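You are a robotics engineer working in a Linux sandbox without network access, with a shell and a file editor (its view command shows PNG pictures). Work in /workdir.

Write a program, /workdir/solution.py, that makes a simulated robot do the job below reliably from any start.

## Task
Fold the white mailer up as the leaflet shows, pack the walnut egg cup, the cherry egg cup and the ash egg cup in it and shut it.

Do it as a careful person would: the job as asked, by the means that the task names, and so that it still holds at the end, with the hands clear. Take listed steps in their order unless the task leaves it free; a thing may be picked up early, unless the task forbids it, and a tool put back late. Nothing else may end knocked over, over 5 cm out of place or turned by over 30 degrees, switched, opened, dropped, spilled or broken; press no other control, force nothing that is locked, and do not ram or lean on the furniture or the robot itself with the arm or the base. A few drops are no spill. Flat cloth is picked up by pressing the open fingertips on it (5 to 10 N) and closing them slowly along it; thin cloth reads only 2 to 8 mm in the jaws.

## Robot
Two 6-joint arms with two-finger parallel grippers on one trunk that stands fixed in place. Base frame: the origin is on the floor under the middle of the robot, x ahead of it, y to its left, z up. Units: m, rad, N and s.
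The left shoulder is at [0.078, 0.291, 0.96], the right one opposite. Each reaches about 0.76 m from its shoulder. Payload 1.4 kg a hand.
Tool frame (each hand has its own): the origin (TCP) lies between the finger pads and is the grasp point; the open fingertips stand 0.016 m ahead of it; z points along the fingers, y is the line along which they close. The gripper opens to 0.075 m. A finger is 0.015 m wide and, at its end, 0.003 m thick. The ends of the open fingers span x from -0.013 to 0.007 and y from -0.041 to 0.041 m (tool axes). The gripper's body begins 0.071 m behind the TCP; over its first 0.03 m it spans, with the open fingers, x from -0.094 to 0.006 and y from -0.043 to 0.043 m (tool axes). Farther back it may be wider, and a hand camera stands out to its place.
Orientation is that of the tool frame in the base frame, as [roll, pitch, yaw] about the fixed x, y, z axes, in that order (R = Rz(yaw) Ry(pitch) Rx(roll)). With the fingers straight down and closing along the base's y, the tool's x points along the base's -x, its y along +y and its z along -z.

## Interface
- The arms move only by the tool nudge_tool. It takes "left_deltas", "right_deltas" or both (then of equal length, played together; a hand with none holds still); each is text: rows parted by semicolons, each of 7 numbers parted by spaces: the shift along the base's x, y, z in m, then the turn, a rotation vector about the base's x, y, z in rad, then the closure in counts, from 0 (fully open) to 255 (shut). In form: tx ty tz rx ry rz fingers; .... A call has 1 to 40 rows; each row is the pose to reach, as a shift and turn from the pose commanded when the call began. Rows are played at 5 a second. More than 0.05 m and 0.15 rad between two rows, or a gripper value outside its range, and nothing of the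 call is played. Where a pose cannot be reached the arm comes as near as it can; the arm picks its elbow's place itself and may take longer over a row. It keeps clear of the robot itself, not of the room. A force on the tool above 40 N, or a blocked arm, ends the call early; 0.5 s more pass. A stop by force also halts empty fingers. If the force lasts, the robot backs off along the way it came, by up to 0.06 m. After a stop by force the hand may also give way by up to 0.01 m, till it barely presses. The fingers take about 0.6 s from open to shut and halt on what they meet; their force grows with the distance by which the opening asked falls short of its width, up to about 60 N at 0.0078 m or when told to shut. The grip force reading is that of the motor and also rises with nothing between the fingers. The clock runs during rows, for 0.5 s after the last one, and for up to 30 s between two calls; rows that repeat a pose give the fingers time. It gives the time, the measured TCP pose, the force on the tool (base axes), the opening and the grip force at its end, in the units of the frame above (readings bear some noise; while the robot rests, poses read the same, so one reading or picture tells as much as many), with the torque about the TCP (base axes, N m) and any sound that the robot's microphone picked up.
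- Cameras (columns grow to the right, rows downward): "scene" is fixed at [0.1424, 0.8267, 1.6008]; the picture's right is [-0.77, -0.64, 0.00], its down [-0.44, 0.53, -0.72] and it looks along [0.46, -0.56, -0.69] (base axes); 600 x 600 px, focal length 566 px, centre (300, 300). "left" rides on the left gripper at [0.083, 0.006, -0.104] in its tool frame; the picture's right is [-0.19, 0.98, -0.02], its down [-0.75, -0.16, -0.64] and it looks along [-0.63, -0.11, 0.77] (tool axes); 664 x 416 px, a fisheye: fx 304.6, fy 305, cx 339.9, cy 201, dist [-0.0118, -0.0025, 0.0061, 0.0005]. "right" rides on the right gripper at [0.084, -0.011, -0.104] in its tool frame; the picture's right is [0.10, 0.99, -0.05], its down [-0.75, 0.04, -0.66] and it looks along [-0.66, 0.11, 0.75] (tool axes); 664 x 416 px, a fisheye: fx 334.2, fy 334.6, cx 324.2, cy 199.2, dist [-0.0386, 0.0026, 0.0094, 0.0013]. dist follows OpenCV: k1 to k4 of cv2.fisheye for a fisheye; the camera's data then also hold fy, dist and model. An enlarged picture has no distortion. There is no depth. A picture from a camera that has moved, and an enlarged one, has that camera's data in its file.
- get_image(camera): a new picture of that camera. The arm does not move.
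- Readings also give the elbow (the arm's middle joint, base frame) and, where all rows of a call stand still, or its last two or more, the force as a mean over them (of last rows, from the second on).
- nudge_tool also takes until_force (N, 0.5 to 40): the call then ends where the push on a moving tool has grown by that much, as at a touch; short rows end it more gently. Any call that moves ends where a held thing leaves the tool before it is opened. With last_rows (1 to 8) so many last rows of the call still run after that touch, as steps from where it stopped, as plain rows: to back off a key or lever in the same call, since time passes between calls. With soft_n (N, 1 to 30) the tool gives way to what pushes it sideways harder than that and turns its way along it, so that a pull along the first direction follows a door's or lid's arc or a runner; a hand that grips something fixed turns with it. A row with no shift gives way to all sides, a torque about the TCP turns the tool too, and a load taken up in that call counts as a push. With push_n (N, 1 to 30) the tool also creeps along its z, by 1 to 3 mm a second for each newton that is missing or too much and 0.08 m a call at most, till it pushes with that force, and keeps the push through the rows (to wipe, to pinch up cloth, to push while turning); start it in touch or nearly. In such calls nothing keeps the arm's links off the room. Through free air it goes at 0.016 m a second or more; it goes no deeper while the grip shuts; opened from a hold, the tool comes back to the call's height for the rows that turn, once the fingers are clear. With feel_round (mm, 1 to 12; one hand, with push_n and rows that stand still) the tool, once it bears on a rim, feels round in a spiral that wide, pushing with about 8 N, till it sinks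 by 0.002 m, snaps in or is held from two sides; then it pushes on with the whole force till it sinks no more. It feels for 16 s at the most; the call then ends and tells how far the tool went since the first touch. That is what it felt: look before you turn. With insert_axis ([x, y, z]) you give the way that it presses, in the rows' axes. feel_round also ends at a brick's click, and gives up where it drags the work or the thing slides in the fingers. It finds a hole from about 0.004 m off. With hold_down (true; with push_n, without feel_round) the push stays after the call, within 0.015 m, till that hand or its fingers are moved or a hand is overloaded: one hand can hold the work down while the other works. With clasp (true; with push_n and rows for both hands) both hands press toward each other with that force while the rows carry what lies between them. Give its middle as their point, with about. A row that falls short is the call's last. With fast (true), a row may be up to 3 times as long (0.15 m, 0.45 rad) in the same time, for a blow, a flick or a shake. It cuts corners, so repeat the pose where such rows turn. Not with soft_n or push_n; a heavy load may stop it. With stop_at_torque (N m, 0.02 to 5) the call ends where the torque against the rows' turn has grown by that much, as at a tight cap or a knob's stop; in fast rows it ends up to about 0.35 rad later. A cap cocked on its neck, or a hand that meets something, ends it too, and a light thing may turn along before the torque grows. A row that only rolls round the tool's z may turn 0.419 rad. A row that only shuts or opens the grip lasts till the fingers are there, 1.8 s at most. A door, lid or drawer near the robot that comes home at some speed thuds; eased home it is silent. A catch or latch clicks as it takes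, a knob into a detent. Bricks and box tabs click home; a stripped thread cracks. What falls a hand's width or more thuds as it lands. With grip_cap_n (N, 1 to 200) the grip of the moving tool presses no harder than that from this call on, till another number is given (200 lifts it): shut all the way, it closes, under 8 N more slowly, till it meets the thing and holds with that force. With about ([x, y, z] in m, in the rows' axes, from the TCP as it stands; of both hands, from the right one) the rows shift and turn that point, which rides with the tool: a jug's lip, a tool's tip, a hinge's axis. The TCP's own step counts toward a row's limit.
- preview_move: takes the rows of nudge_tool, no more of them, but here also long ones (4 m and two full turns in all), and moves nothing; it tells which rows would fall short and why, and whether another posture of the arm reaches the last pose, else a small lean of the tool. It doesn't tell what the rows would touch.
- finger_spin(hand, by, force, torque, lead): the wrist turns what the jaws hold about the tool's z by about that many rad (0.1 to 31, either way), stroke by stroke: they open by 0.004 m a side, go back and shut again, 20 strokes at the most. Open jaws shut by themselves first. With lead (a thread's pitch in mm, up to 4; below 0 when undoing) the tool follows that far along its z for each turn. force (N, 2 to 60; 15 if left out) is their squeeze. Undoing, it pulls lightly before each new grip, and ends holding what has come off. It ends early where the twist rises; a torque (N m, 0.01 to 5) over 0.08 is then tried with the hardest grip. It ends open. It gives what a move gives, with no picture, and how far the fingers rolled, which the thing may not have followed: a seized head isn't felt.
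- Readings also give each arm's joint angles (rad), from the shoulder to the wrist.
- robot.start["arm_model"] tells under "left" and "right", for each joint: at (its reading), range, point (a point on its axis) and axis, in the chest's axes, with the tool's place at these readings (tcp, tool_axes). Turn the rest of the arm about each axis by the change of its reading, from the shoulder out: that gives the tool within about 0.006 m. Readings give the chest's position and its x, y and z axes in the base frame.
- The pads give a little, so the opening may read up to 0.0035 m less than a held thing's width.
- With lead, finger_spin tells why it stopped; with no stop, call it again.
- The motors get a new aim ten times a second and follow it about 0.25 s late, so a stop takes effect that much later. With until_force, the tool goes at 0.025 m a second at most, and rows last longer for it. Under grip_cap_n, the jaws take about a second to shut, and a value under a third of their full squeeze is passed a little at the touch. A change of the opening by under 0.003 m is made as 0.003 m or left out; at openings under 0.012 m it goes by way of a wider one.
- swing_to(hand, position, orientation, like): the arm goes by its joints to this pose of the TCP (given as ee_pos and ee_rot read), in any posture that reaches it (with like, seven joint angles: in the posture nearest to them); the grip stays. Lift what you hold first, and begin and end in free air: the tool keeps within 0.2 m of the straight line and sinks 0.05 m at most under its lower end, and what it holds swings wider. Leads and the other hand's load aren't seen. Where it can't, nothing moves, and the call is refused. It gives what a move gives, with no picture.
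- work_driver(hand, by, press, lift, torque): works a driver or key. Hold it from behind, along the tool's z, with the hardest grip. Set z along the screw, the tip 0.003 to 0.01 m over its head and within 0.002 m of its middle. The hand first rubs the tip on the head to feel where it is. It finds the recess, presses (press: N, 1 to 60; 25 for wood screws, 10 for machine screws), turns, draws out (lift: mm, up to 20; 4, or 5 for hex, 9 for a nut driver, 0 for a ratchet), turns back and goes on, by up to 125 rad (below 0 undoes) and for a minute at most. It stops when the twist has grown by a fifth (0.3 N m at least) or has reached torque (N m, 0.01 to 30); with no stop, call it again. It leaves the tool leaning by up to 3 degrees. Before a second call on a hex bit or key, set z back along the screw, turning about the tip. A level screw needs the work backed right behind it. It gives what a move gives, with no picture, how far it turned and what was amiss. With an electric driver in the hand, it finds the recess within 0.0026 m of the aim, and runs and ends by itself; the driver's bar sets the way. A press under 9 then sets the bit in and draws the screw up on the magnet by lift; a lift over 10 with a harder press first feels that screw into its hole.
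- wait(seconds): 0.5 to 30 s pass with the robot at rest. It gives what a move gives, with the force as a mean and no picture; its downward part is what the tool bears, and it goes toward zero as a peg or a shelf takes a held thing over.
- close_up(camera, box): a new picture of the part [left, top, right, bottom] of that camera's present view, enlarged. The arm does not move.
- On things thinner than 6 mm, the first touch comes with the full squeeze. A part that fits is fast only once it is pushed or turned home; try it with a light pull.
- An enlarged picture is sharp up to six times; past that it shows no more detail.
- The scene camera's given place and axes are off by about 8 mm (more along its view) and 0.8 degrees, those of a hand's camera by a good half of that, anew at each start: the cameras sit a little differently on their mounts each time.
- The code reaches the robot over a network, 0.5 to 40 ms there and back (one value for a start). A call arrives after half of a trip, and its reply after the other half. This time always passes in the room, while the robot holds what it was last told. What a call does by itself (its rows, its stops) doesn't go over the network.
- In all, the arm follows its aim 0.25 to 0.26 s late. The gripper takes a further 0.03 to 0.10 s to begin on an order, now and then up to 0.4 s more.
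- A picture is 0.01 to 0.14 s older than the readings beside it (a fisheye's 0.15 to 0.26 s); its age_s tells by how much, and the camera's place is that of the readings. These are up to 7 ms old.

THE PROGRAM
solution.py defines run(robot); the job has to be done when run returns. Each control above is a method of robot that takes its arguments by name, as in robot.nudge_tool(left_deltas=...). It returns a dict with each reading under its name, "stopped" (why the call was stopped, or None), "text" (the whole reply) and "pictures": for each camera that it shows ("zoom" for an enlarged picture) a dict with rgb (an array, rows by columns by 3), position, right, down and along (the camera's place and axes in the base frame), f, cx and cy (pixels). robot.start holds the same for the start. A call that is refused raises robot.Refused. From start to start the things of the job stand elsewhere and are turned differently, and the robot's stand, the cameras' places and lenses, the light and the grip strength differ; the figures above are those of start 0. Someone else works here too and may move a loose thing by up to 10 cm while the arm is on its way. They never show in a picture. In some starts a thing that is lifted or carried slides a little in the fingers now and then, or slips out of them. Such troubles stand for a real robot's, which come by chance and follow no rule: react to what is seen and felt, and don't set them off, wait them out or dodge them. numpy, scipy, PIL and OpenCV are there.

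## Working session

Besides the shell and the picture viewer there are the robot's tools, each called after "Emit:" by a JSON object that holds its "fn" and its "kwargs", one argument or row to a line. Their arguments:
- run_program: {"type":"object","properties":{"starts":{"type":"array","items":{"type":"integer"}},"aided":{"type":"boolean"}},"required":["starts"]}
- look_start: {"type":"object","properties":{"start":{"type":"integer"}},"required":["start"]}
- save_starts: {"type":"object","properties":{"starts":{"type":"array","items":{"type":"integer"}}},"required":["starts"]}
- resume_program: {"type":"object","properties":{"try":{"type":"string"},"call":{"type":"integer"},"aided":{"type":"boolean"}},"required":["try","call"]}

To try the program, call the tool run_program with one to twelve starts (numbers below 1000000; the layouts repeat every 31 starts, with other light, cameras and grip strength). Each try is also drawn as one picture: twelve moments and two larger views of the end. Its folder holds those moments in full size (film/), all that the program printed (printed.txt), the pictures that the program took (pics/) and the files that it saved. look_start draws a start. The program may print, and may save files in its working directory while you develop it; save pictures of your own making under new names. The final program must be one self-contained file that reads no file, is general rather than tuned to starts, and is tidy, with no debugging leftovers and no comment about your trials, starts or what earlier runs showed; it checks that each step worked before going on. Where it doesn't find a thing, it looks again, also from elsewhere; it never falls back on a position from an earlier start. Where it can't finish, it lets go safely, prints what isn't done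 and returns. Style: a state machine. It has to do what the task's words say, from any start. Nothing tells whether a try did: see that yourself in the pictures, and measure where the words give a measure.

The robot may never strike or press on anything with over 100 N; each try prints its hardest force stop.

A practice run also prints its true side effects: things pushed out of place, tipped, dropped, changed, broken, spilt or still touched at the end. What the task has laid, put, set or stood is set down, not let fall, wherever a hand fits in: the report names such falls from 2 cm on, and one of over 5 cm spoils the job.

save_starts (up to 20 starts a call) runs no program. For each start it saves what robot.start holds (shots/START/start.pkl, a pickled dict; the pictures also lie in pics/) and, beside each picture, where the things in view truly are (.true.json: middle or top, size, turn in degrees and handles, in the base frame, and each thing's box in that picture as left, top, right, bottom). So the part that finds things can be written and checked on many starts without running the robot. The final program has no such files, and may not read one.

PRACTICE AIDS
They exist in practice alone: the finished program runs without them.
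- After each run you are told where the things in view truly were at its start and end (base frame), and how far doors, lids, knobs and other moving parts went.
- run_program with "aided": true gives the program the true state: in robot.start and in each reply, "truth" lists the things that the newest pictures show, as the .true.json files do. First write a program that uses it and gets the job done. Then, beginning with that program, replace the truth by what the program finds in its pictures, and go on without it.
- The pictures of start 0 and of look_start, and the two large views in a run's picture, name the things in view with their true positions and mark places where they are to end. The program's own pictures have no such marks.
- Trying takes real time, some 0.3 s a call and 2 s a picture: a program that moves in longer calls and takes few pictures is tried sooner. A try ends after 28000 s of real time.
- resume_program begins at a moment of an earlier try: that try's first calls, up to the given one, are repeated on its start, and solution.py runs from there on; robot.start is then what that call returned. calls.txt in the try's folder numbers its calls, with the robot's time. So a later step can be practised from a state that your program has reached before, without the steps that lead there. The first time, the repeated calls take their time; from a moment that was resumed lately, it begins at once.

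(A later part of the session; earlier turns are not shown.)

```bash
cd /workdir && ls && wc -l src/*.py
```

```text
__pycache__
dev
dry.sh
dryall.sh
last.sh
log.py
log.sh
mk.sh
pics
res.sh
runs
shots
solution.py
src
start0
sum.sh
tmp
    94 src/10_geom.py
   131 src/20_chain.py
   167 src/30_mailer.py
   289 src/40_view.py
   119 src/45_bench.py
   365 src/50_rig.py
   235 src/60_hands.py
   152 src/65_moves.py
    96 src/68_tasks.py
   219 src/69_porter.py
   369 src/70_job.py
     2 src/90_run.py
  2238 total
```

```bash
cd /workdir && cat src/70_job.py src/90_run.py
```

```text
# ---------------------------------------------------------------- the job

class Job(Porter):
    """A state machine: each state looks whether its step is done, else works at it once; it gives the next state."""
    STEPS = {"find_mailer": 3, "survey": 4, "clear_cups": 10, "fold_front": 8, "fold_back": 6, "fold_ears": 12,
             "fold_walls": 12, "fold_wings": 18, "fold_tuck": 8, "pack": 14, "shut": 5, "check_lid": 7, "leave": 3}
    CUP_SPOTS = np.array([(0, 12, CARD), (-51, -6, CARD), (51, -6, CARD)])

    def __init__(self, robot):
        super().__init__(robot)
        self.calibrated, self.tries = set(), Counter()

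    def work(self, state="find_mailer"):
        troubled = False
        while state != "done":
            self.tries[state] += 1
            if self.tries[state] > self.STEPS[state]:
                return self.give_up(state)
            try:
                if troubled:
                    self.recover()
                state, troubled = getattr(self, state)(), False
            except (Trouble, self.robot.Refused) as trouble:
                print(f"{state}: {trouble}")
                troubled = True
        print("The mailer is folded, packed and shut.")

    def free_hands(self, look=False):
        for side in list(self.holding)[::-1]:
            arm = self.arms[side]
            if arm.laden and arm.opening > 20:
                self.travel(side, self.posture(side, shifted(self.taken_from, 30 * Z), 0), 0)
                self.set_down(side, self.taken_from)
            arm.laden = False
            self.let_go(side)
        if look:
            self.locate("scene")
        for side in SIDES * 2:
            with contextlib.suppress(Trouble):
                self.park(side)

    def recover(self):
        self.doubt.update(dict.fromkeys(set().union(*self.rivals), 25))
        if self.bench:
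            self.free_hands(look=not self.caution)
        if not self.caution:
            self.inspect("right")
            self.search_cups()

    def give_up(self, state):
        with contextlib.suppress(Trouble, self.robot.Refused):
            if self.bench:
                self.free_hands()
        steps = list(self.STEPS)
        print("Not done:", ", ".join(step.replace("_", " ") for step in steps[steps.index(state):]))

    def work_frames(self):
        """Places between the arms, with the lid pointing away from the robot."""
        return [self.on_table(y, depth, -90) for y in (40, 80, 0, 115, -40) for depth in (100, 84, 120)]

    def begin(self, task, gap=0, reach=48):
        self.make_room(self.work_frames(), task)
        return self.prepare(task, gap, reach)

    def find_mailer(self):
        self.belief = Belief()
        view = self.view("scene")
        self.mailer, self.album = Mailer(find_blank(view, range(680, 820, 30))[1]), []
        self.belief.put(self.mailer.frame)
        fit = self.fit("scene", view)
        self.bench = Bench([view], self.mailer.frame)
        self.free_hands()
        return "survey" if fit else "find_mailer"

    def survey(self):
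        for side in SIDES:
            if side not in self.calibrated:
                self.calibrate(side)
                self.calibrated.add(side)
        self.free_hands()
        self.look("scene")
        for view, camera in self.album:
            view.camera = self.mailer.frame @ camera
        self.bench, self.caution = Bench([view for view, _ in self.album], self.mailer.frame), 0
        self.search_cups()
        return "clear_cups"

    def calibrate_mount(self, side):
        """Finds the hand camera's true place from its own fingertips, seen against the blank."""
        arm = self.arms[side]
        tips = np.array([[6, s * (OPEN / 2 + 0.8), 16] for s in (-1, 1)])

        def worth(view, q):
            eye = view.camera[:3, 3]
            around = view.project(apply(arm.chain.forward(q)[0], tips))[:, None] + np.mgrid[-50:51:20, -50:51:20].reshape(2, -1).T
            return np.isfinite(cast(self.mailer.placements(), eye, view.rays(around.reshape(-1, 2))).min(0)).mean() \
                - 0.01 * np.linalg.norm(q - arm.q)

        for _ in range(4):
            self.vantage(side, apply(self.mailer.frame, 20 * Y), worth, (230, 330), 50)
            view = self.view(side)
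            pixels = [find_fingertip(view, p) for p in apply(arm.tool(), tips)]
            if all(p is not None for p in pixels):
                fit = least_squares(lambda d: (view.project(apply(arm.tool(), tips - d)) - pixels).ravel(), np.zeros(3))
                if np.abs(fit.fun).max() < 2.5 and np.linalg.norm(fit.x) < 32:
                    arm.mount = shifted(arm.mount, fit.x)
                    view.camera = arm.tool() @ arm.mount
                    return view
        raise Trouble(f"the {side} camera doesn't show the fingertips")

    def calibrate(self, side):
        arm = self.arms[side]
        self.park(OTHER[side])
        good = bool(self.fit(side, self.calibrate_mount(side)))

        def worth(view, q):
            spread = self.belief.expect(side, arm.chain.sensitivity(q), arm.chain.forward(q)[0][:3, 3])[1]
            return np.linalg.slogdet(spread)[1] + min(len(Outline(view, self.mailer).index), 330) / 15

        for _ in range(9):
            self.vantage(side, apply(self.mailer.frame, 20 * Y), worth, (200, 350))
            good += bool(self.look(side))
            if good == 5:
                return
        raise Trouble(f"the {side} camera doesn't show the mailer")

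    def clear_cups(self):
        """Sets the cups aside, where the hands won't meet them while they fold."""
        near = [index for index, foot in enumerate(self.cups) if -335 < foot[1] < 480]
        if not near:
            return "fold_front"
        index = min(near, key=lambda index: self.cups[index][1])
        spots = [self.on_table(y, depth)[:3, 3] for y in (-400, -485, 540) for depth in (70, 155, 240)]
        spots = [spot for spot in spots if self.bench.clearance(spot) > 70
                 and all(np.linalg.norm(spot - foot) > 78 for foot in self.cups if foot is not self.cups[index])]
        self.move_cup(index, sorted(spots, key=lambda spot: np.linalg.norm(spot - self.cups[index])), 20)
        return "clear_cups"

    def fold_front(self):
        angle, side = self.mailer.angles["front"], "right"
        if angle > 84 - max(self.tries["fold_front"] - 4, 0):
            return "fold_back"
        yaw = np.degrees(np.arctan2(-self.bench.inward[0], self.bench.inward[1]))
        frames = [self.on_table(y, depth, yaw) for y in range(-100, 400, 15) for depth in (88, 80, 96)]
        frames.sort(key=lambda frame: abs(frame[1, 3] - self.mailer.frame[1, 3]) / 20
                    - min(self.leeway(Mailer(frame)), 35) + abs(self.bench.depth(frame[:3, 3]) - 88))
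        tasks = [self.fork_task(side)] * int(angle < 30) + [self.front_task(side)]
        self.make_room(frames[:30], *tasks)
        keys = self.prepare(tasks[0])
        if angle < 30:
            self.intend({"front": 56}, 24)
            self.follow(side, keys)
        else:
            self.intend({"front": 86}, 12)
            self.expect({f"{end} front ear": -15 for end in SIDES}, 10)
            self.follow(side, keys)
            self.move(side, keys[-1].way._replace(force=-8 * Z))
            self.wait(20)
            self.follow(side, keys[:3:-1])
        self.inspect(side)
        return "fold_front"

    def fold_back(self):
        side, helper = "right", "left"
        if self.mailer.angles["back"] > 66:
            return "fold_ears"
        taking, swinging = self.back_tasks(side)
        frames = [self.on_table(y, depth, yaw) for yaw in (-110, -100, -120) for depth in (55, 75, 35)
                  for y in sorted(range(10, 260, 40), key=lambda y: abs(y - self.mailer.frame[1, 3]))]
        self.make_room(frames, taking, swinging)
        keys = self.prepare(taking, 36, 60)
        _, _, press = self.arrange(swinging._replace(options=self.holding[side][:1]))
        if not press:
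            raise Trouble("no hand can hold the blank down")
        held = self.arms[helper].aimed()
        self.move(helper, self.rolling(helper, held, taking.roll))
        self.follow(side, keys[:6])
        self.play({helper: self.arms[helper].rows([Way(held)]), side: self.arms[side].rows([keys[6].way])})
        self.intend({"back": 12, "lid": 4, side + " wing": 14}, 5)
        self.hold(helper, swinging.brace, press)
        self.expect({"back": 77}, 25)
        self.expect({"lid": -20, side + " wing": -5}, 9)
        self.follow(side, keys[7:12])
        self.wait(15)
        self.follow(side, keys[12:13])
        self.inspect(side)
        return "fold_back"

    def fold_ears(self):
        for side, wall in itertools.product(SIDES, ("front", "back")):
            name = f"{side} {wall} ear"
            if self.mailer.angles[name] < 80:
                keys = self.begin(self.ear_task(side, wall), 0, 70)
                self.intend({name: 90}, 36)
                self.follow(side, keys)
                self.wait(10)
                self.follow(side, keys[:3:-1])
                self.inspect(side, "back")
                return "fold_ears"
        return "fold_walls"

    def fold_walls(self):
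        if len(self.seated) == 2:
            return "fold_wings"
        side = "left" if "right" in self.seated else "right"
        outer, top, inner = (self.mailer.angles[name] for name in side_wall(side))
        if outer > 78 and top + inner > 160:
            self.tries[side + " wall"] += 1
            (self.press_wall if self.tries[side + " wall"] % 2 else self.pinch_wall)(side)
        elif self.seated or 85 < self.mailer.angles["front"] < 95:
            self.wipe_wall(side)
        else:
            self.set_front(OTHER[side])
            return "fold_walls"
        if self.heard.count("click") >= 2:
            self.seated.add(side)
            self.expect(self.locked(), LOCKED)
            self.rivals = []
        self.inspect(side, "front", "back")
        return "fold_walls"

    def set_front(self, side):
        keys = self.begin(self.upright_task(side, 92), 36)
        self.intend({"front": 88}, 6)
        self.follow(side, keys)
        self.wait(10)
        self.inspect(side)

    def wipe_wall(self, side):
        task, helper = self.wall_task(side, not self.seated), OTHER[side]
        keys = self.begin(task, 24, 80)
        held, push = self.arms[helper].aimed(), self.arms[helper].push
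        self.heard, self.tries[side + " wall"] = "", 0
        self.rivals = [{}, side_wall(side, 50, 40, 45)]
        self.intend(side_wall(side), 12)
        self.doubt[side + " top"] = 1
        self.follow(side, keys[:2])
        self.move(helper, self.rolling(helper, held, task.roll))
        self.follow(side, keys[2:4])
        self.move(helper, Way(held), Way(held, force=push))
        self.follow(side, keys[4:])
        self.rock_wall(side)

    def pinch_wall(self, side):
        self.follow(side, self.begin(self.straddle_task(side), 24, 80))
        self.rock_wall(side)

    def rock_wall(self, side):
        """The jaws close gently on the doubled wall and rock it inward, which leads the tabs into their slots."""
        tool = self.arms[side].tool()
        for gap in (12, 8.5):
            self.move(side, *[Way(tool, gap)] * 4)
        self.move(side, *[Way(tool)] * 4, grip_cap_n=5)
        self.park(OTHER[side])
        tool = self.arms[side].tool()
        for tilt in (4, 8, 12, 0, 12, 0):
            rocked = about(apply(tool, TIP), turn(self.mailer.frame[:3, 1], -SIGN[side] * tilt))
            self.move(side, Way(rocked @ tool, force=-4 * Z))
        self.belief.loosen(8, 2)

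    def press_wall(self, side):
        keys = self.begin(self.seat_task(side), 0, 10)
        self.follow(side, keys + keys[1::-1])

    def fold_wings(self):
        for side in SIDES:
            name = side + " wing"
            if self.mailer.angles[name] < 42:
                self.twist(side, self.wing_task(side), name)
            elif self.mailer.angles[name] < 86:
                self.tries[name] += 1
                keys = self.begin(self.squeeze_task(side, min(148 + 6 * self.tries[name], 166)), 0, 50)
                self.intend({name: 92}, 14)
                self.follow(side, keys[:6])
                self.wait(10)
                self.follow(side, keys[6:-1])
                self.inspect(side, "lid")
            else:
                continue
            return "fold_wings"
        return "fold_tuck"

    def twist(self, side, task, name):
        keys = self.begin(task, 32)
        self.intend({"lid": keys[-1].mailer.angles["lid"]}, 12)
        self.intend({name: 58}, 22)
        self.follow(side, keys[:-2])
        self.wait(5)
        self.follow(side, keys[-2:-1])
        self.inspect(side)

    def fold_tuck(self):
        if self.mailer.angles["tuck"] > 50:
            return "pack"
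        self.twist("right", self.tuck_task("right"), "tuck")
        return "fold_tuck"

    def pack(self):
        if len(self.packed) == 3:
            return "shut"
        if not self.packed:
            self.make_room(self.work_frames(), self.shut_task("left"))
        index = max(range(len(self.cups)), key=lambda index: self.cups[index][1])
        spot = max(self.CUP_SPOTS, key=lambda spot: min([45] + [np.linalg.norm(spot - foot) for foot in self.packed]))
        self.move_cup(index, [apply(self.mailer.frame, spot)], 72)
        return "pack"

    def shut(self):
        side, tuck = "left", self.mailer.angles["tuck"]
        if self.mailer.angles["lid"] > 70:
            return "check_lid"
        keys = self.begin(self.shut_task(side), OPEN, 45)
        self.follow(side, keys[:7])
        self.expect({"lid": -5}, 10)
        self.park(OTHER[side])
        self.intend({"lid": 50, "tuck": 118}, 10)
        self.follow(side, keys[7:9])
        if self.locate(side) and self.mailer.angles["lid"] < 25:
            self.holding[side] = None, 0, 60
            raise Trouble("the lid slid out of the jaws")
        self.expect({"lid": 40, "tuck": tuck}, 25)
        self.press_lid(side, keys[9:])
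        return "check_lid"

    def press_lid(self, side, keys):
        self.follow(side, keys)
        self.wait(15)
        tool, gap = self.arms[side].tool(), self.arms[side].gap
        self.move(side, Way(tool, gap), Way(shifted(tool, 70 * Z), gap))

    def check_lid(self):
        side, shut = "left", dict.fromkeys(moving("lid"), 90)
        if not any(self.looks_shut(side, shut) for _ in range(2)):
            self.rivals = [shut]
            self.expect(shut | {"tuck": 65}, 10)
            self.expect({"lid": 15}, 28)
            self.inspect(side)
            return "fold_wings"
        if self.mailer.angles["lid"] > 89 - 2 * self.tries["check_lid"]:
            return "leave"
        self.press_lid(side, self.begin(self.lid_task(side)))
        return "check_lid"

    def looks_shut(self, side, shut):
        """Whether a shut box fits a view from above, with plain card where the cups would show."""
        top = level(np.mgrid[-70:71:7, -42:43:7].reshape(2, -1).T, WALL)

        def worth(view, q):
            rise = unit(apply(invert(self.mailer.frame), view.camera[:3, 3]) - top.mean(0))
            return 2 * view.shows(apply(self.mailer.frame, top * [1.4, 1.5, 1])).mean() - abs(rise[2] - 0.8) - 0.2 * rise[1]

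        self.vantage(side, apply(self.mailer.frame, top.mean(0)), worth, (250, 350))
        mailer, view, self.rivals = self.mailer, self.view(side), []
        self.expect(shut, LOCKED)
        self.doubt["lid"] = 5
        if self.fit(side, view, TOUCHED):
            points = apply(self.mailer.frame, top)
            dark, pale = np.percentile(view.sample(view.pale, view.project(points))[view.shows(points)], [4, 85])
            if dark > 0.6 * pale and self.mailer.angles["lid"] > 70:
                return True
        self.mailer = self.mailer.folded(mailer.angles)
        return False

    def leave(self):
        for side in SIDES:
            self.park(side)
        return "done"


def run(robot):
    Job(robot).work()
```

```bash
cd /workdir && cat src/65_moves.py src/68_tasks.py
```

```text
class Moves(Hands):
    """The motions that fold the mailer, each as a list of keys."""

    def pressing(self, side, spot, toward, lean, camera):
        """The shut fingertips press on a spot of the flat card."""
        r = attitude(side, toward, lean, camera)
        corner = TIP + X * 6 * np.clip(-8 * r[2, 0], -1, 1)
        tool = self.mailer.frame @ tip_at([SIGN[side] * spot[0], spot[1], CARD], r, corner)
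        ways = [Way(shifted(tool, Z * 70), pace=25), Way(shifted(tool, Z * 10), pace=15), Way(tool, pace=5),
                Way(tool, force=-18 * Z)]
        return [Key(way, self.mailer, ()) for way in ways]

    def dragging(self, side, frames, spot, lean):
        """The shut fingertips press on the flat card and slide it through the frames; they creep ahead on it."""
        points = np.array([apply(frame, [*spot, CARD]) for frame in frames])
        home = (self.arms[side].chain.points[0] - points[0]) * [1, 1, 0]
        r = leaning(home if lean > 35 else -SIGN[side] * Y, lean, home)
        tool = tip_at(points[0], r, TIP + X * 6 * np.clip(-8 * r[2, 0], -1, 1))
        ways = [Way(shifted(tool, Z * 60), pace=25), Way(shifted(tool, Z * 8), pace=15), Way(tool, pace=4), Way(tool, 0, -6.5 * Z)]
        for step in np.diff(points, axis=0):
            ways.append(Way(shifted(ways[-1].pose, 1.15 * step), 0, 3.6 * step / max(np.linalg.norm(step), 4) - 6.5 * Z))
        return [Key(way, self.mailer, ()) for way in ways]

    def pinching(self, side, name, states, spot, heading, flip):
        """The jaws pass round a panel, shut and lead it through the states; the grip is given as for the right side."""
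        s = SIGN[side]
        along = turn(Z, 90 + s * (heading - 90)) @ X
        middle = 2 * CARD if name.endswith("outer") else CARD / 2
        grip = tip_at([s * spot[0], spot[1], middle], axes(along, s * flip * np.cross(Z, along)))
        tools = [state.placement(name) @ grip for state in states]
        tools[0] = about(apply(tools[0], TIP), rotvec(np.cross(tools[0][:3, 1], tools[1][:3, 1]))) @ tools[0]
        ways = [Way(tools[0] @ pose(-45 * Z), 36, pace=15), Way(tools[0], 36), Way(tools[0], 14)] + [Way(t) for t in tools]
        touching = moving(name) + [PANELS[name].parent] + [other for other in NAMES if other.endswith("ear")]
        return [Key(way, state, touching) for way, state in zip(ways, states[:1] * 3 + states)]

    def clamping(self, side, name, angles, spot, heading, flip, down):
        """The jaws pinch an upright panel, set some creases by it and bear down."""
        keys = self.pinching(side, name, [self.mailer, self.mailer.folded(angles)], spot, heading, flip)
        return keys + [keys[-1]._replace(way=keys[-1].way._replace(force=-down * Z))]

    def forking(self, x, toward, tilt, lean, goal):
        """One open finger reaches under the overhanging front wall and folds it up."""
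        r = turn(X, lean) @ leaning(toward * X, tilt, toward * X)
        corner = TIP + [6 * np.sign(tilt), -OPEN / 2 * np.sign(r[1, 1]), 0]
        frame, panel, down = self.mailer.frame, PANELS["front"], turn(X, lean) @ -Z

        def key(angle, push=0.0, lift=1.2, off=(0, 0, 0), pace=5):
            out, depth = turn(panel.axis, angle) @ panel.out, np.interp(angle, [0, 45], [OPEN * down[1], 9])
            point = panel.at + x * X + WALL * out + depth * (down if angle < 90 - lean else -out) + off
            force = lift * np.cross(panel.axis, out) - push * out
            return Key(Way(frame @ tip_at(point, r, corner), OPEN, frame[:3, :3] @ force, pace),
                       self.mailer.folded({"front": angle}), moving("front"))

        return [key(0, 0, 0, [0, -10, 40], 15), key(0, 0, -2.5, [0, -10, 0]), key(0, 5, -2.5), key(15, 4.5), key(30, 3.5),
                key(45, 2.5), key(65, 1), key(90), key(goal), key(70, 0, 0, [0, -3, 3]), key(70, 0, 0, [0, -6, 50], 12)]

    def sweeping(self, crease, spot, angles, first, last):
        """The shut fingers push a panel round its crease, while the hand turns from one attitude to another."""
        keys = []
        for share, angle in zip(np.linspace(0, 1, len(angles)), angles):
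            state = self.mailer.folded({crease: angle})
            r = self.mailer.frame[:3, :3] @ rotvec(share * logrot(last @ first.T)) @ first
            keys.append(Key(Way(backed(state, crease, spot, r), pace=6), state, [crease]))
        return [Key(Way(keys[0].way.pose @ pose(-65 * Z), pace=15), self.mailer, ())] + keys

    def swinging(self, side, spot, heading, first, middle, last):
        """The jaws pinch a wing of the rolled blank and swing the back wall over by it."""
        name = side + " wing"
        states = [self.mailer.rolled(side, 12).folded({name: first})] * 2
        for back, lid in ((20, 0), (55, -12), (85, -22), (110, -32), (130, -42), (150, -52), (82, -15)):
            wing = np.interp(back, [20, 60, 105], [max(12, first), middle, last])
            states.append(self.mailer.folded({"back": back, "lid": lid, name: wing}))
        keys = self.pinching(side, name, states, spot, heading, 1)
        for k, key in enumerate(keys[6:-1], 6):
            force = key.mailer.placement("back")[:3, 2] * key.mailer.angles["back"] / 50
            keys[k] = key._replace(way=key.way._replace(force=force))
        return [withdrawn(keys[0], 25)._replace(mailer=self.mailer)] + keys + [withdrawn(keys[-1], 48)]

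    def wiping(self, side, tilt):
        """The fingers scoop up a side flap; one keeps the outer wall upright while the other rolls the inner wall in."""
        s, keys = SIGN[side], []
        names = [f"{side} {part}" for part in ("outer", "top", "inner", "front ear", "back ear")]
        for x, z, lean, gap, inward, down, outer, inner in (
                (235, 80, 55, 0, 0, 0, 0, 0), (222, 30, 55, 0, 0, 0, 0, 0), (183, 32, 55, 0, 0, 0, 20, 0),
                (174, 42, 55, 0, 0, 0, 28, 0), (158, 60, 45, 10, 0, 0, 45, 0), (128, 90, 30, 48, 0, 0, 68, 4),
                (88, 96, 30, 48, 0.5, 0, 85, 10), (60, 83, 30, 52, 1, 1, 90, 25), (48, 57, 30, 54, 0, 1.5, 90, 45),
                (59, 29, 15, 38, 0, 1.5, 90, 67), (68, 18, 0, 28, 0, 2, 90, 80), (70, 6, 0, 26, 0, 2, 90, 82)):
            r = turn(Y, s * lean) @ attitude(side, 90, tilt, 90)
            tool = self.mailer.frame @ tip_at([s * x, -5, z], r, TIP + [6, -gap / 2 * np.sign(r[0, 1]) * s, 0])
            way = Way(tool, gap, self.mailer.frame[:3, :3] @ [-s * inward, 0, -down], 5)
            keys.append(Key(way, self.mailer.folded(dict(zip(names, (outer, inner, inner)))), names))
        return keys

    def straddling(self, side, tilt):
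        """The jaws come down over a doubled wall."""
        key = self.wiping(side, tilt)[-1]
        return [withdrawn(key, 85), key]

    def seating(self, side, lean, tilt):
        """The flank of the shut fingers presses on the inner edge of a doubled wall's top."""
        r = turn(Y, SIGN[side] * lean) @ attitude(side, 90, tilt, 90)
        tool = self.mailer.frame @ tip_at([SIGN[side] * 85.5, 0, 56.5], r, np.array([-4, -5 * np.sign(r[2, 1]), -1]))
        ways = [Way(shifted(tool, 45 * Z)), Way(shifted(tool, 6 * Z))] + [Way(tool, force=-force * Z, pace=3) for force in (4, 9)]
        return [Key(way, self.mailer, [name for name in NAMES if name.startswith(side)]) for way in ways]

    def twisting(self, side, name, path, spot, heading):
        """The jaws pinch a flap of the lid and lead it along a path of lid and flap angles."""
        states = [self.mailer.folded({"lid": lid, name: max(flap, min(self.mailer.angles[name], 60))}) for lid, flap in path]
        keys = self.pinching(side, name, [self.mailer] + states, spot, heading, 1)
        return keys + [withdrawn(keys[-1], 48)]

    def squeezing(self, side, goal, heading, lean, flip):
        """The jaws squeeze a wing toward the lid."""
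        name, s = side + " wing", SIGN[side]
        along, now = turn(Z, 90 + s * (heading - 90)) @ X, self.mailer.angles[name]
        r = self.mailer.placement("lid")[:3, :3] @ turn(Y, s * lean) @ axes(along, s * flip * np.cross(Z, along))
        steps = [(now - 20, 22), (now, 18), (max(now, 90), 14), (125, 8), (goal, 0), (120, 8), (90, 20)]
        keys = [caged(self.mailer.folded({name: angle}), name, (s * 116, 185), r, slack) for angle, slack in steps]
        return [withdrawn(keys[0], 30)] + keys + [withdrawn(keys[-1], 50)]

    def shutting(self, side, tilt, lean):
        """A fingertip on the tuck flap raises the lid; the jaws lead the flap in; the rear finger pushes the lid home."""
        lid, tuck = self.mailer.angles["lid"], self.mailer.angles["tuck"]

        def hand(turned):
            return self.mailer.frame[:3, :3] @ turn(X, turned) @ attitude(side, 0, tilt, 0)

        keys = []
        for a, b, spot, slack, force in ((lid, tuck - 25, 248, 28, 0), (lid, tuck, 248, 24, 0), (lid, 85, 248, 24, 2),
                                         (3, 85, 248, 24, 2), (7, 105, 252, 16, 2.5), (12, 116, 255, 2, 3),
                                         (38, 118, 256, 0, 2), (50, 118, 256, -1, 1), (64, 118, 256, -1, 0),
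                                         (77, 118, 256, -1, 0)):
            state = self.mailer.folded({"lid": max(a, lid), "tuck": b})
            turned = np.interp(max(a, lid), [-25, 3, 7, 12, 38, 77], [lean, 4, -3, -3, 8, 47])
            key = caged(state, "tuck", (0, spot), hand(turned), slack)
            keys.append(key._replace(way=key.way._replace(force=-force * state.placement("lid")[:3, 1])))
        rear, gap = np.sign(hand(0)[:, 1] @ self.mailer.frame[:3, 1]), key.way.gap
        spot = apply(invert(key.mailer.placement("lid")) @ key.way.pose, TIP + rear * gap / 2 * Y)
        for angle, turned, more, force in ((77, 35, 3, 0.5), (77, 22, 7, 1), (77, 12, 13, 1), (79, 12, 26, 1),
                                           (90, 12, 26, 1), (90, 12, 26, 6)):
            state = self.mailer.folded({"lid": angle, "tuck": 90})
            tool = backed(state, "lid", spot, hand(turned), rear) @ pose(-rear * (gap + more) / 2 * Y)
            keys.append(Key(Way(tool, gap + more, -force * Z, 4), state, ()))
        return [key._replace(touching=NAMES) for key in [withdrawn(keys[0], 30)] + keys]

    def gripping(self, foot, roll, lean, gap):
        """The open jaws come down round a cup."""
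        toward = turn(Z, roll) @ X
        tool = tip_at(foot + CUP_GRIP * Z, leaning(toward, lean, toward), PAD)
        return [Key(Way(shifted(tool, up * Z), gap, pace=pace), self.mailer, ()) for up, pace in ((70, 15), (30, 10), (0, 6))]


class Tasks(Moves):
    """Each fold as a motion with its options, and the ways to hold the mailer meanwhile."""
    TRAY_HOLDS = [("front", {"front": 94}, (x, -95), heading, -1, 7) for x, heading in ((45, 135), (35, 145), (45, 125))]

    def presses(self, *spots):
        return [(spot, toward, lean, camera) for lean in (25, 38, 12) for spot in spots for toward in (30, 0, 65)
                for camera in (90, 45, 135)]

    def carry_task(self, side, frames):
        def motion(heading):
            lifted = [shifted(frame, 4 * Z) for frame in [self.mailer.frame, *frames]]
            states = [Mailer(frame, self.mailer.angles) for frame in [self.mailer.frame, *lifted, frames[-1]]]
            keys = self.pinching(side, "front", states, (45, -82), heading, -1)
            return keys + [withdrawn(keys[-1], 48)]

        return Task(side, motion, [(110,), (125,), (140,), (90,)])

    def fork_task(self, side):
        s = SIGN[side]
        options = [(s * 50, s * toward, tilt * toward, lean, 118) for lean in (14, 11, 9) for toward in (1, -1) for tilt in (15, 30)]
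        return Task(side, self.forking, options, self.pressing, self.presses((50, -15), (70, 10)))

    def front_task(self, side):
        def motion(lean, back):
            r, angles = attitude(side, 0, lean, 0), np.linspace(max(self.mailer.angles["front"] - 15, 35), 165, 9)
            return self.sweeping("front", (SIGN[side] * 60, -100), angles, turn(X, back) @ r, turn(X, 12) @ r)

        options = [(lean, back) for back in (12, 4, -4) for lean in (25, 35, 15)]
        return Task(side, motion, options, self.pressing, self.presses((50, 25), (70, 35)))

    def back_tasks(self, side):
        """While the wing is taken, the front wall is held; while the wall is swung, the flat card."""
        options = [(spot, heading, *wing) for wing in ((15, 0, -15), (15, 5, -8))
                   for spot, heading in (((95, 190), 195), ((95, 190), 180), ((90, 165), 195))]
        pinches = [("front", {}, (45, -80), heading, -1, 0) for heading in (110, 125, 140)]
        task = Task(side, functools.partial(self.swinging, side), options, self.clamping, pinches, 12, slice(7))
        return [task, task._replace(brace=self.pressing, holds=self.presses((130, -20)), roll=0, during=slice(6, None))]

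    def ear_task(self, side, wall):
        name = f"{side} {wall} ear"

        def motion(first, last):
            return self.sweeping(name, (SIGN[side] * 130, 76 if wall == "back" else -72),
                                 np.linspace(self.mailer.angles[name] - 20 - min(self.doubt[name], 10), 155, 7), attitude(side, *first), attitude(side, *last))

        options = {"front": [((toward, 30, camera), (20, 32, 80)) for camera in (10, 30) for toward in (40, 20, 0)],
                   "back": [((25, 52, 118), (75, 40, 95)), ((25, 52, 118), (55, 36, 95)), ((15, 42, 100), (40, 33, 95))]}
        holds = [("front", {"front": 76}, (45, -92), heading, -1, 4) for heading in (110, 125, 135)]
        return Task(side, motion, options[wall], self.clamping, holds)

    def upright_task(self, side, goal):
        options = [("front", {"front": goal}, (45, -92), heading, -1, 5) for heading in (110, 125, 135)]
        return Task(side, functools.partial(self.clamping, side), options)

    def wall_task(self, side, first):
        other = OTHER[side]
        holds = [(other + " outer", {}, (112, 0), heading, 1, 8) for heading in (160, 145, 175)]
        if first:
            ear = other + " back ear"
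            holds = [(ear, {"back": 90, ear: 90}, (122, 93), heading, 1, 8) for heading in (235, 225, 245)]
        return Task(side, functools.partial(self.wiping, side), [(20,), (10,), (30,)], self.clamping, holds, 11)

    def straddle_task(self, side):
        return Task(side, functools.partial(self.straddling, side), [(20,), (10,), (30,)])

    def seat_task(self, side):
        return Task(side, functools.partial(self.seating, side), [(lean, tilt) for lean in (52, 45) for tilt in (15, 25, 5)])

    def wing_task(self, side):
        path = [(8, 0), (8, 30), (8, 60), (8, 90), (8, 115), (4, 62)]
        return Task(side, functools.partial(self.twisting, side, side + " wing", path, (106, 188)), [(225,), (210,), (240,)],
                    self.clamping, self.TRAY_HOLDS)

    def squeeze_task(self, side, goal):
        options = [(heading, lean, flip) for lean in (10, 0, -10) for heading in (210, 225) for flip in (1, -1)]
        return Task(side, functools.partial(self.squeezing, side, goal), options, self.clamping, self.TRAY_HOLDS)

    def tuck_task(self, side):
        path = [(0, 20), (-25, 60), (-45, 95), (-60, 115), (-33, 62)]
        return Task(side, functools.partial(self.twisting, side, "tuck", path, (25, 252)), [(225,), (240,), (255,)],
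                    self.clamping, self.TRAY_HOLDS)

    def lid_task(self, side):
        def motion(lean):
            r = attitude(side, 0, lean, 90)
            keys = self.sweeping("lid", (0, 205), np.linspace(self.mailer.angles["lid"] - 5, 90, 3), r, r)
            return [key._replace(touching=NAMES) for key in keys + [keys[-1]._replace(way=keys[-1].way._replace(force=-7 * Z))]]

        return Task(side, motion, [(15,), (30,)])

    def shut_task(self, side):
        options = [(tilt, lean) for tilt in (45, 30) for lean in (8, 16, 24)]
        brace = self.clamping if self.mailer.angles["lid"] < 12 else None
        return Task(side, functools.partial(self.shutting, side), options, brace, self.TRAY_HOLDS, 0, slice(7))
```

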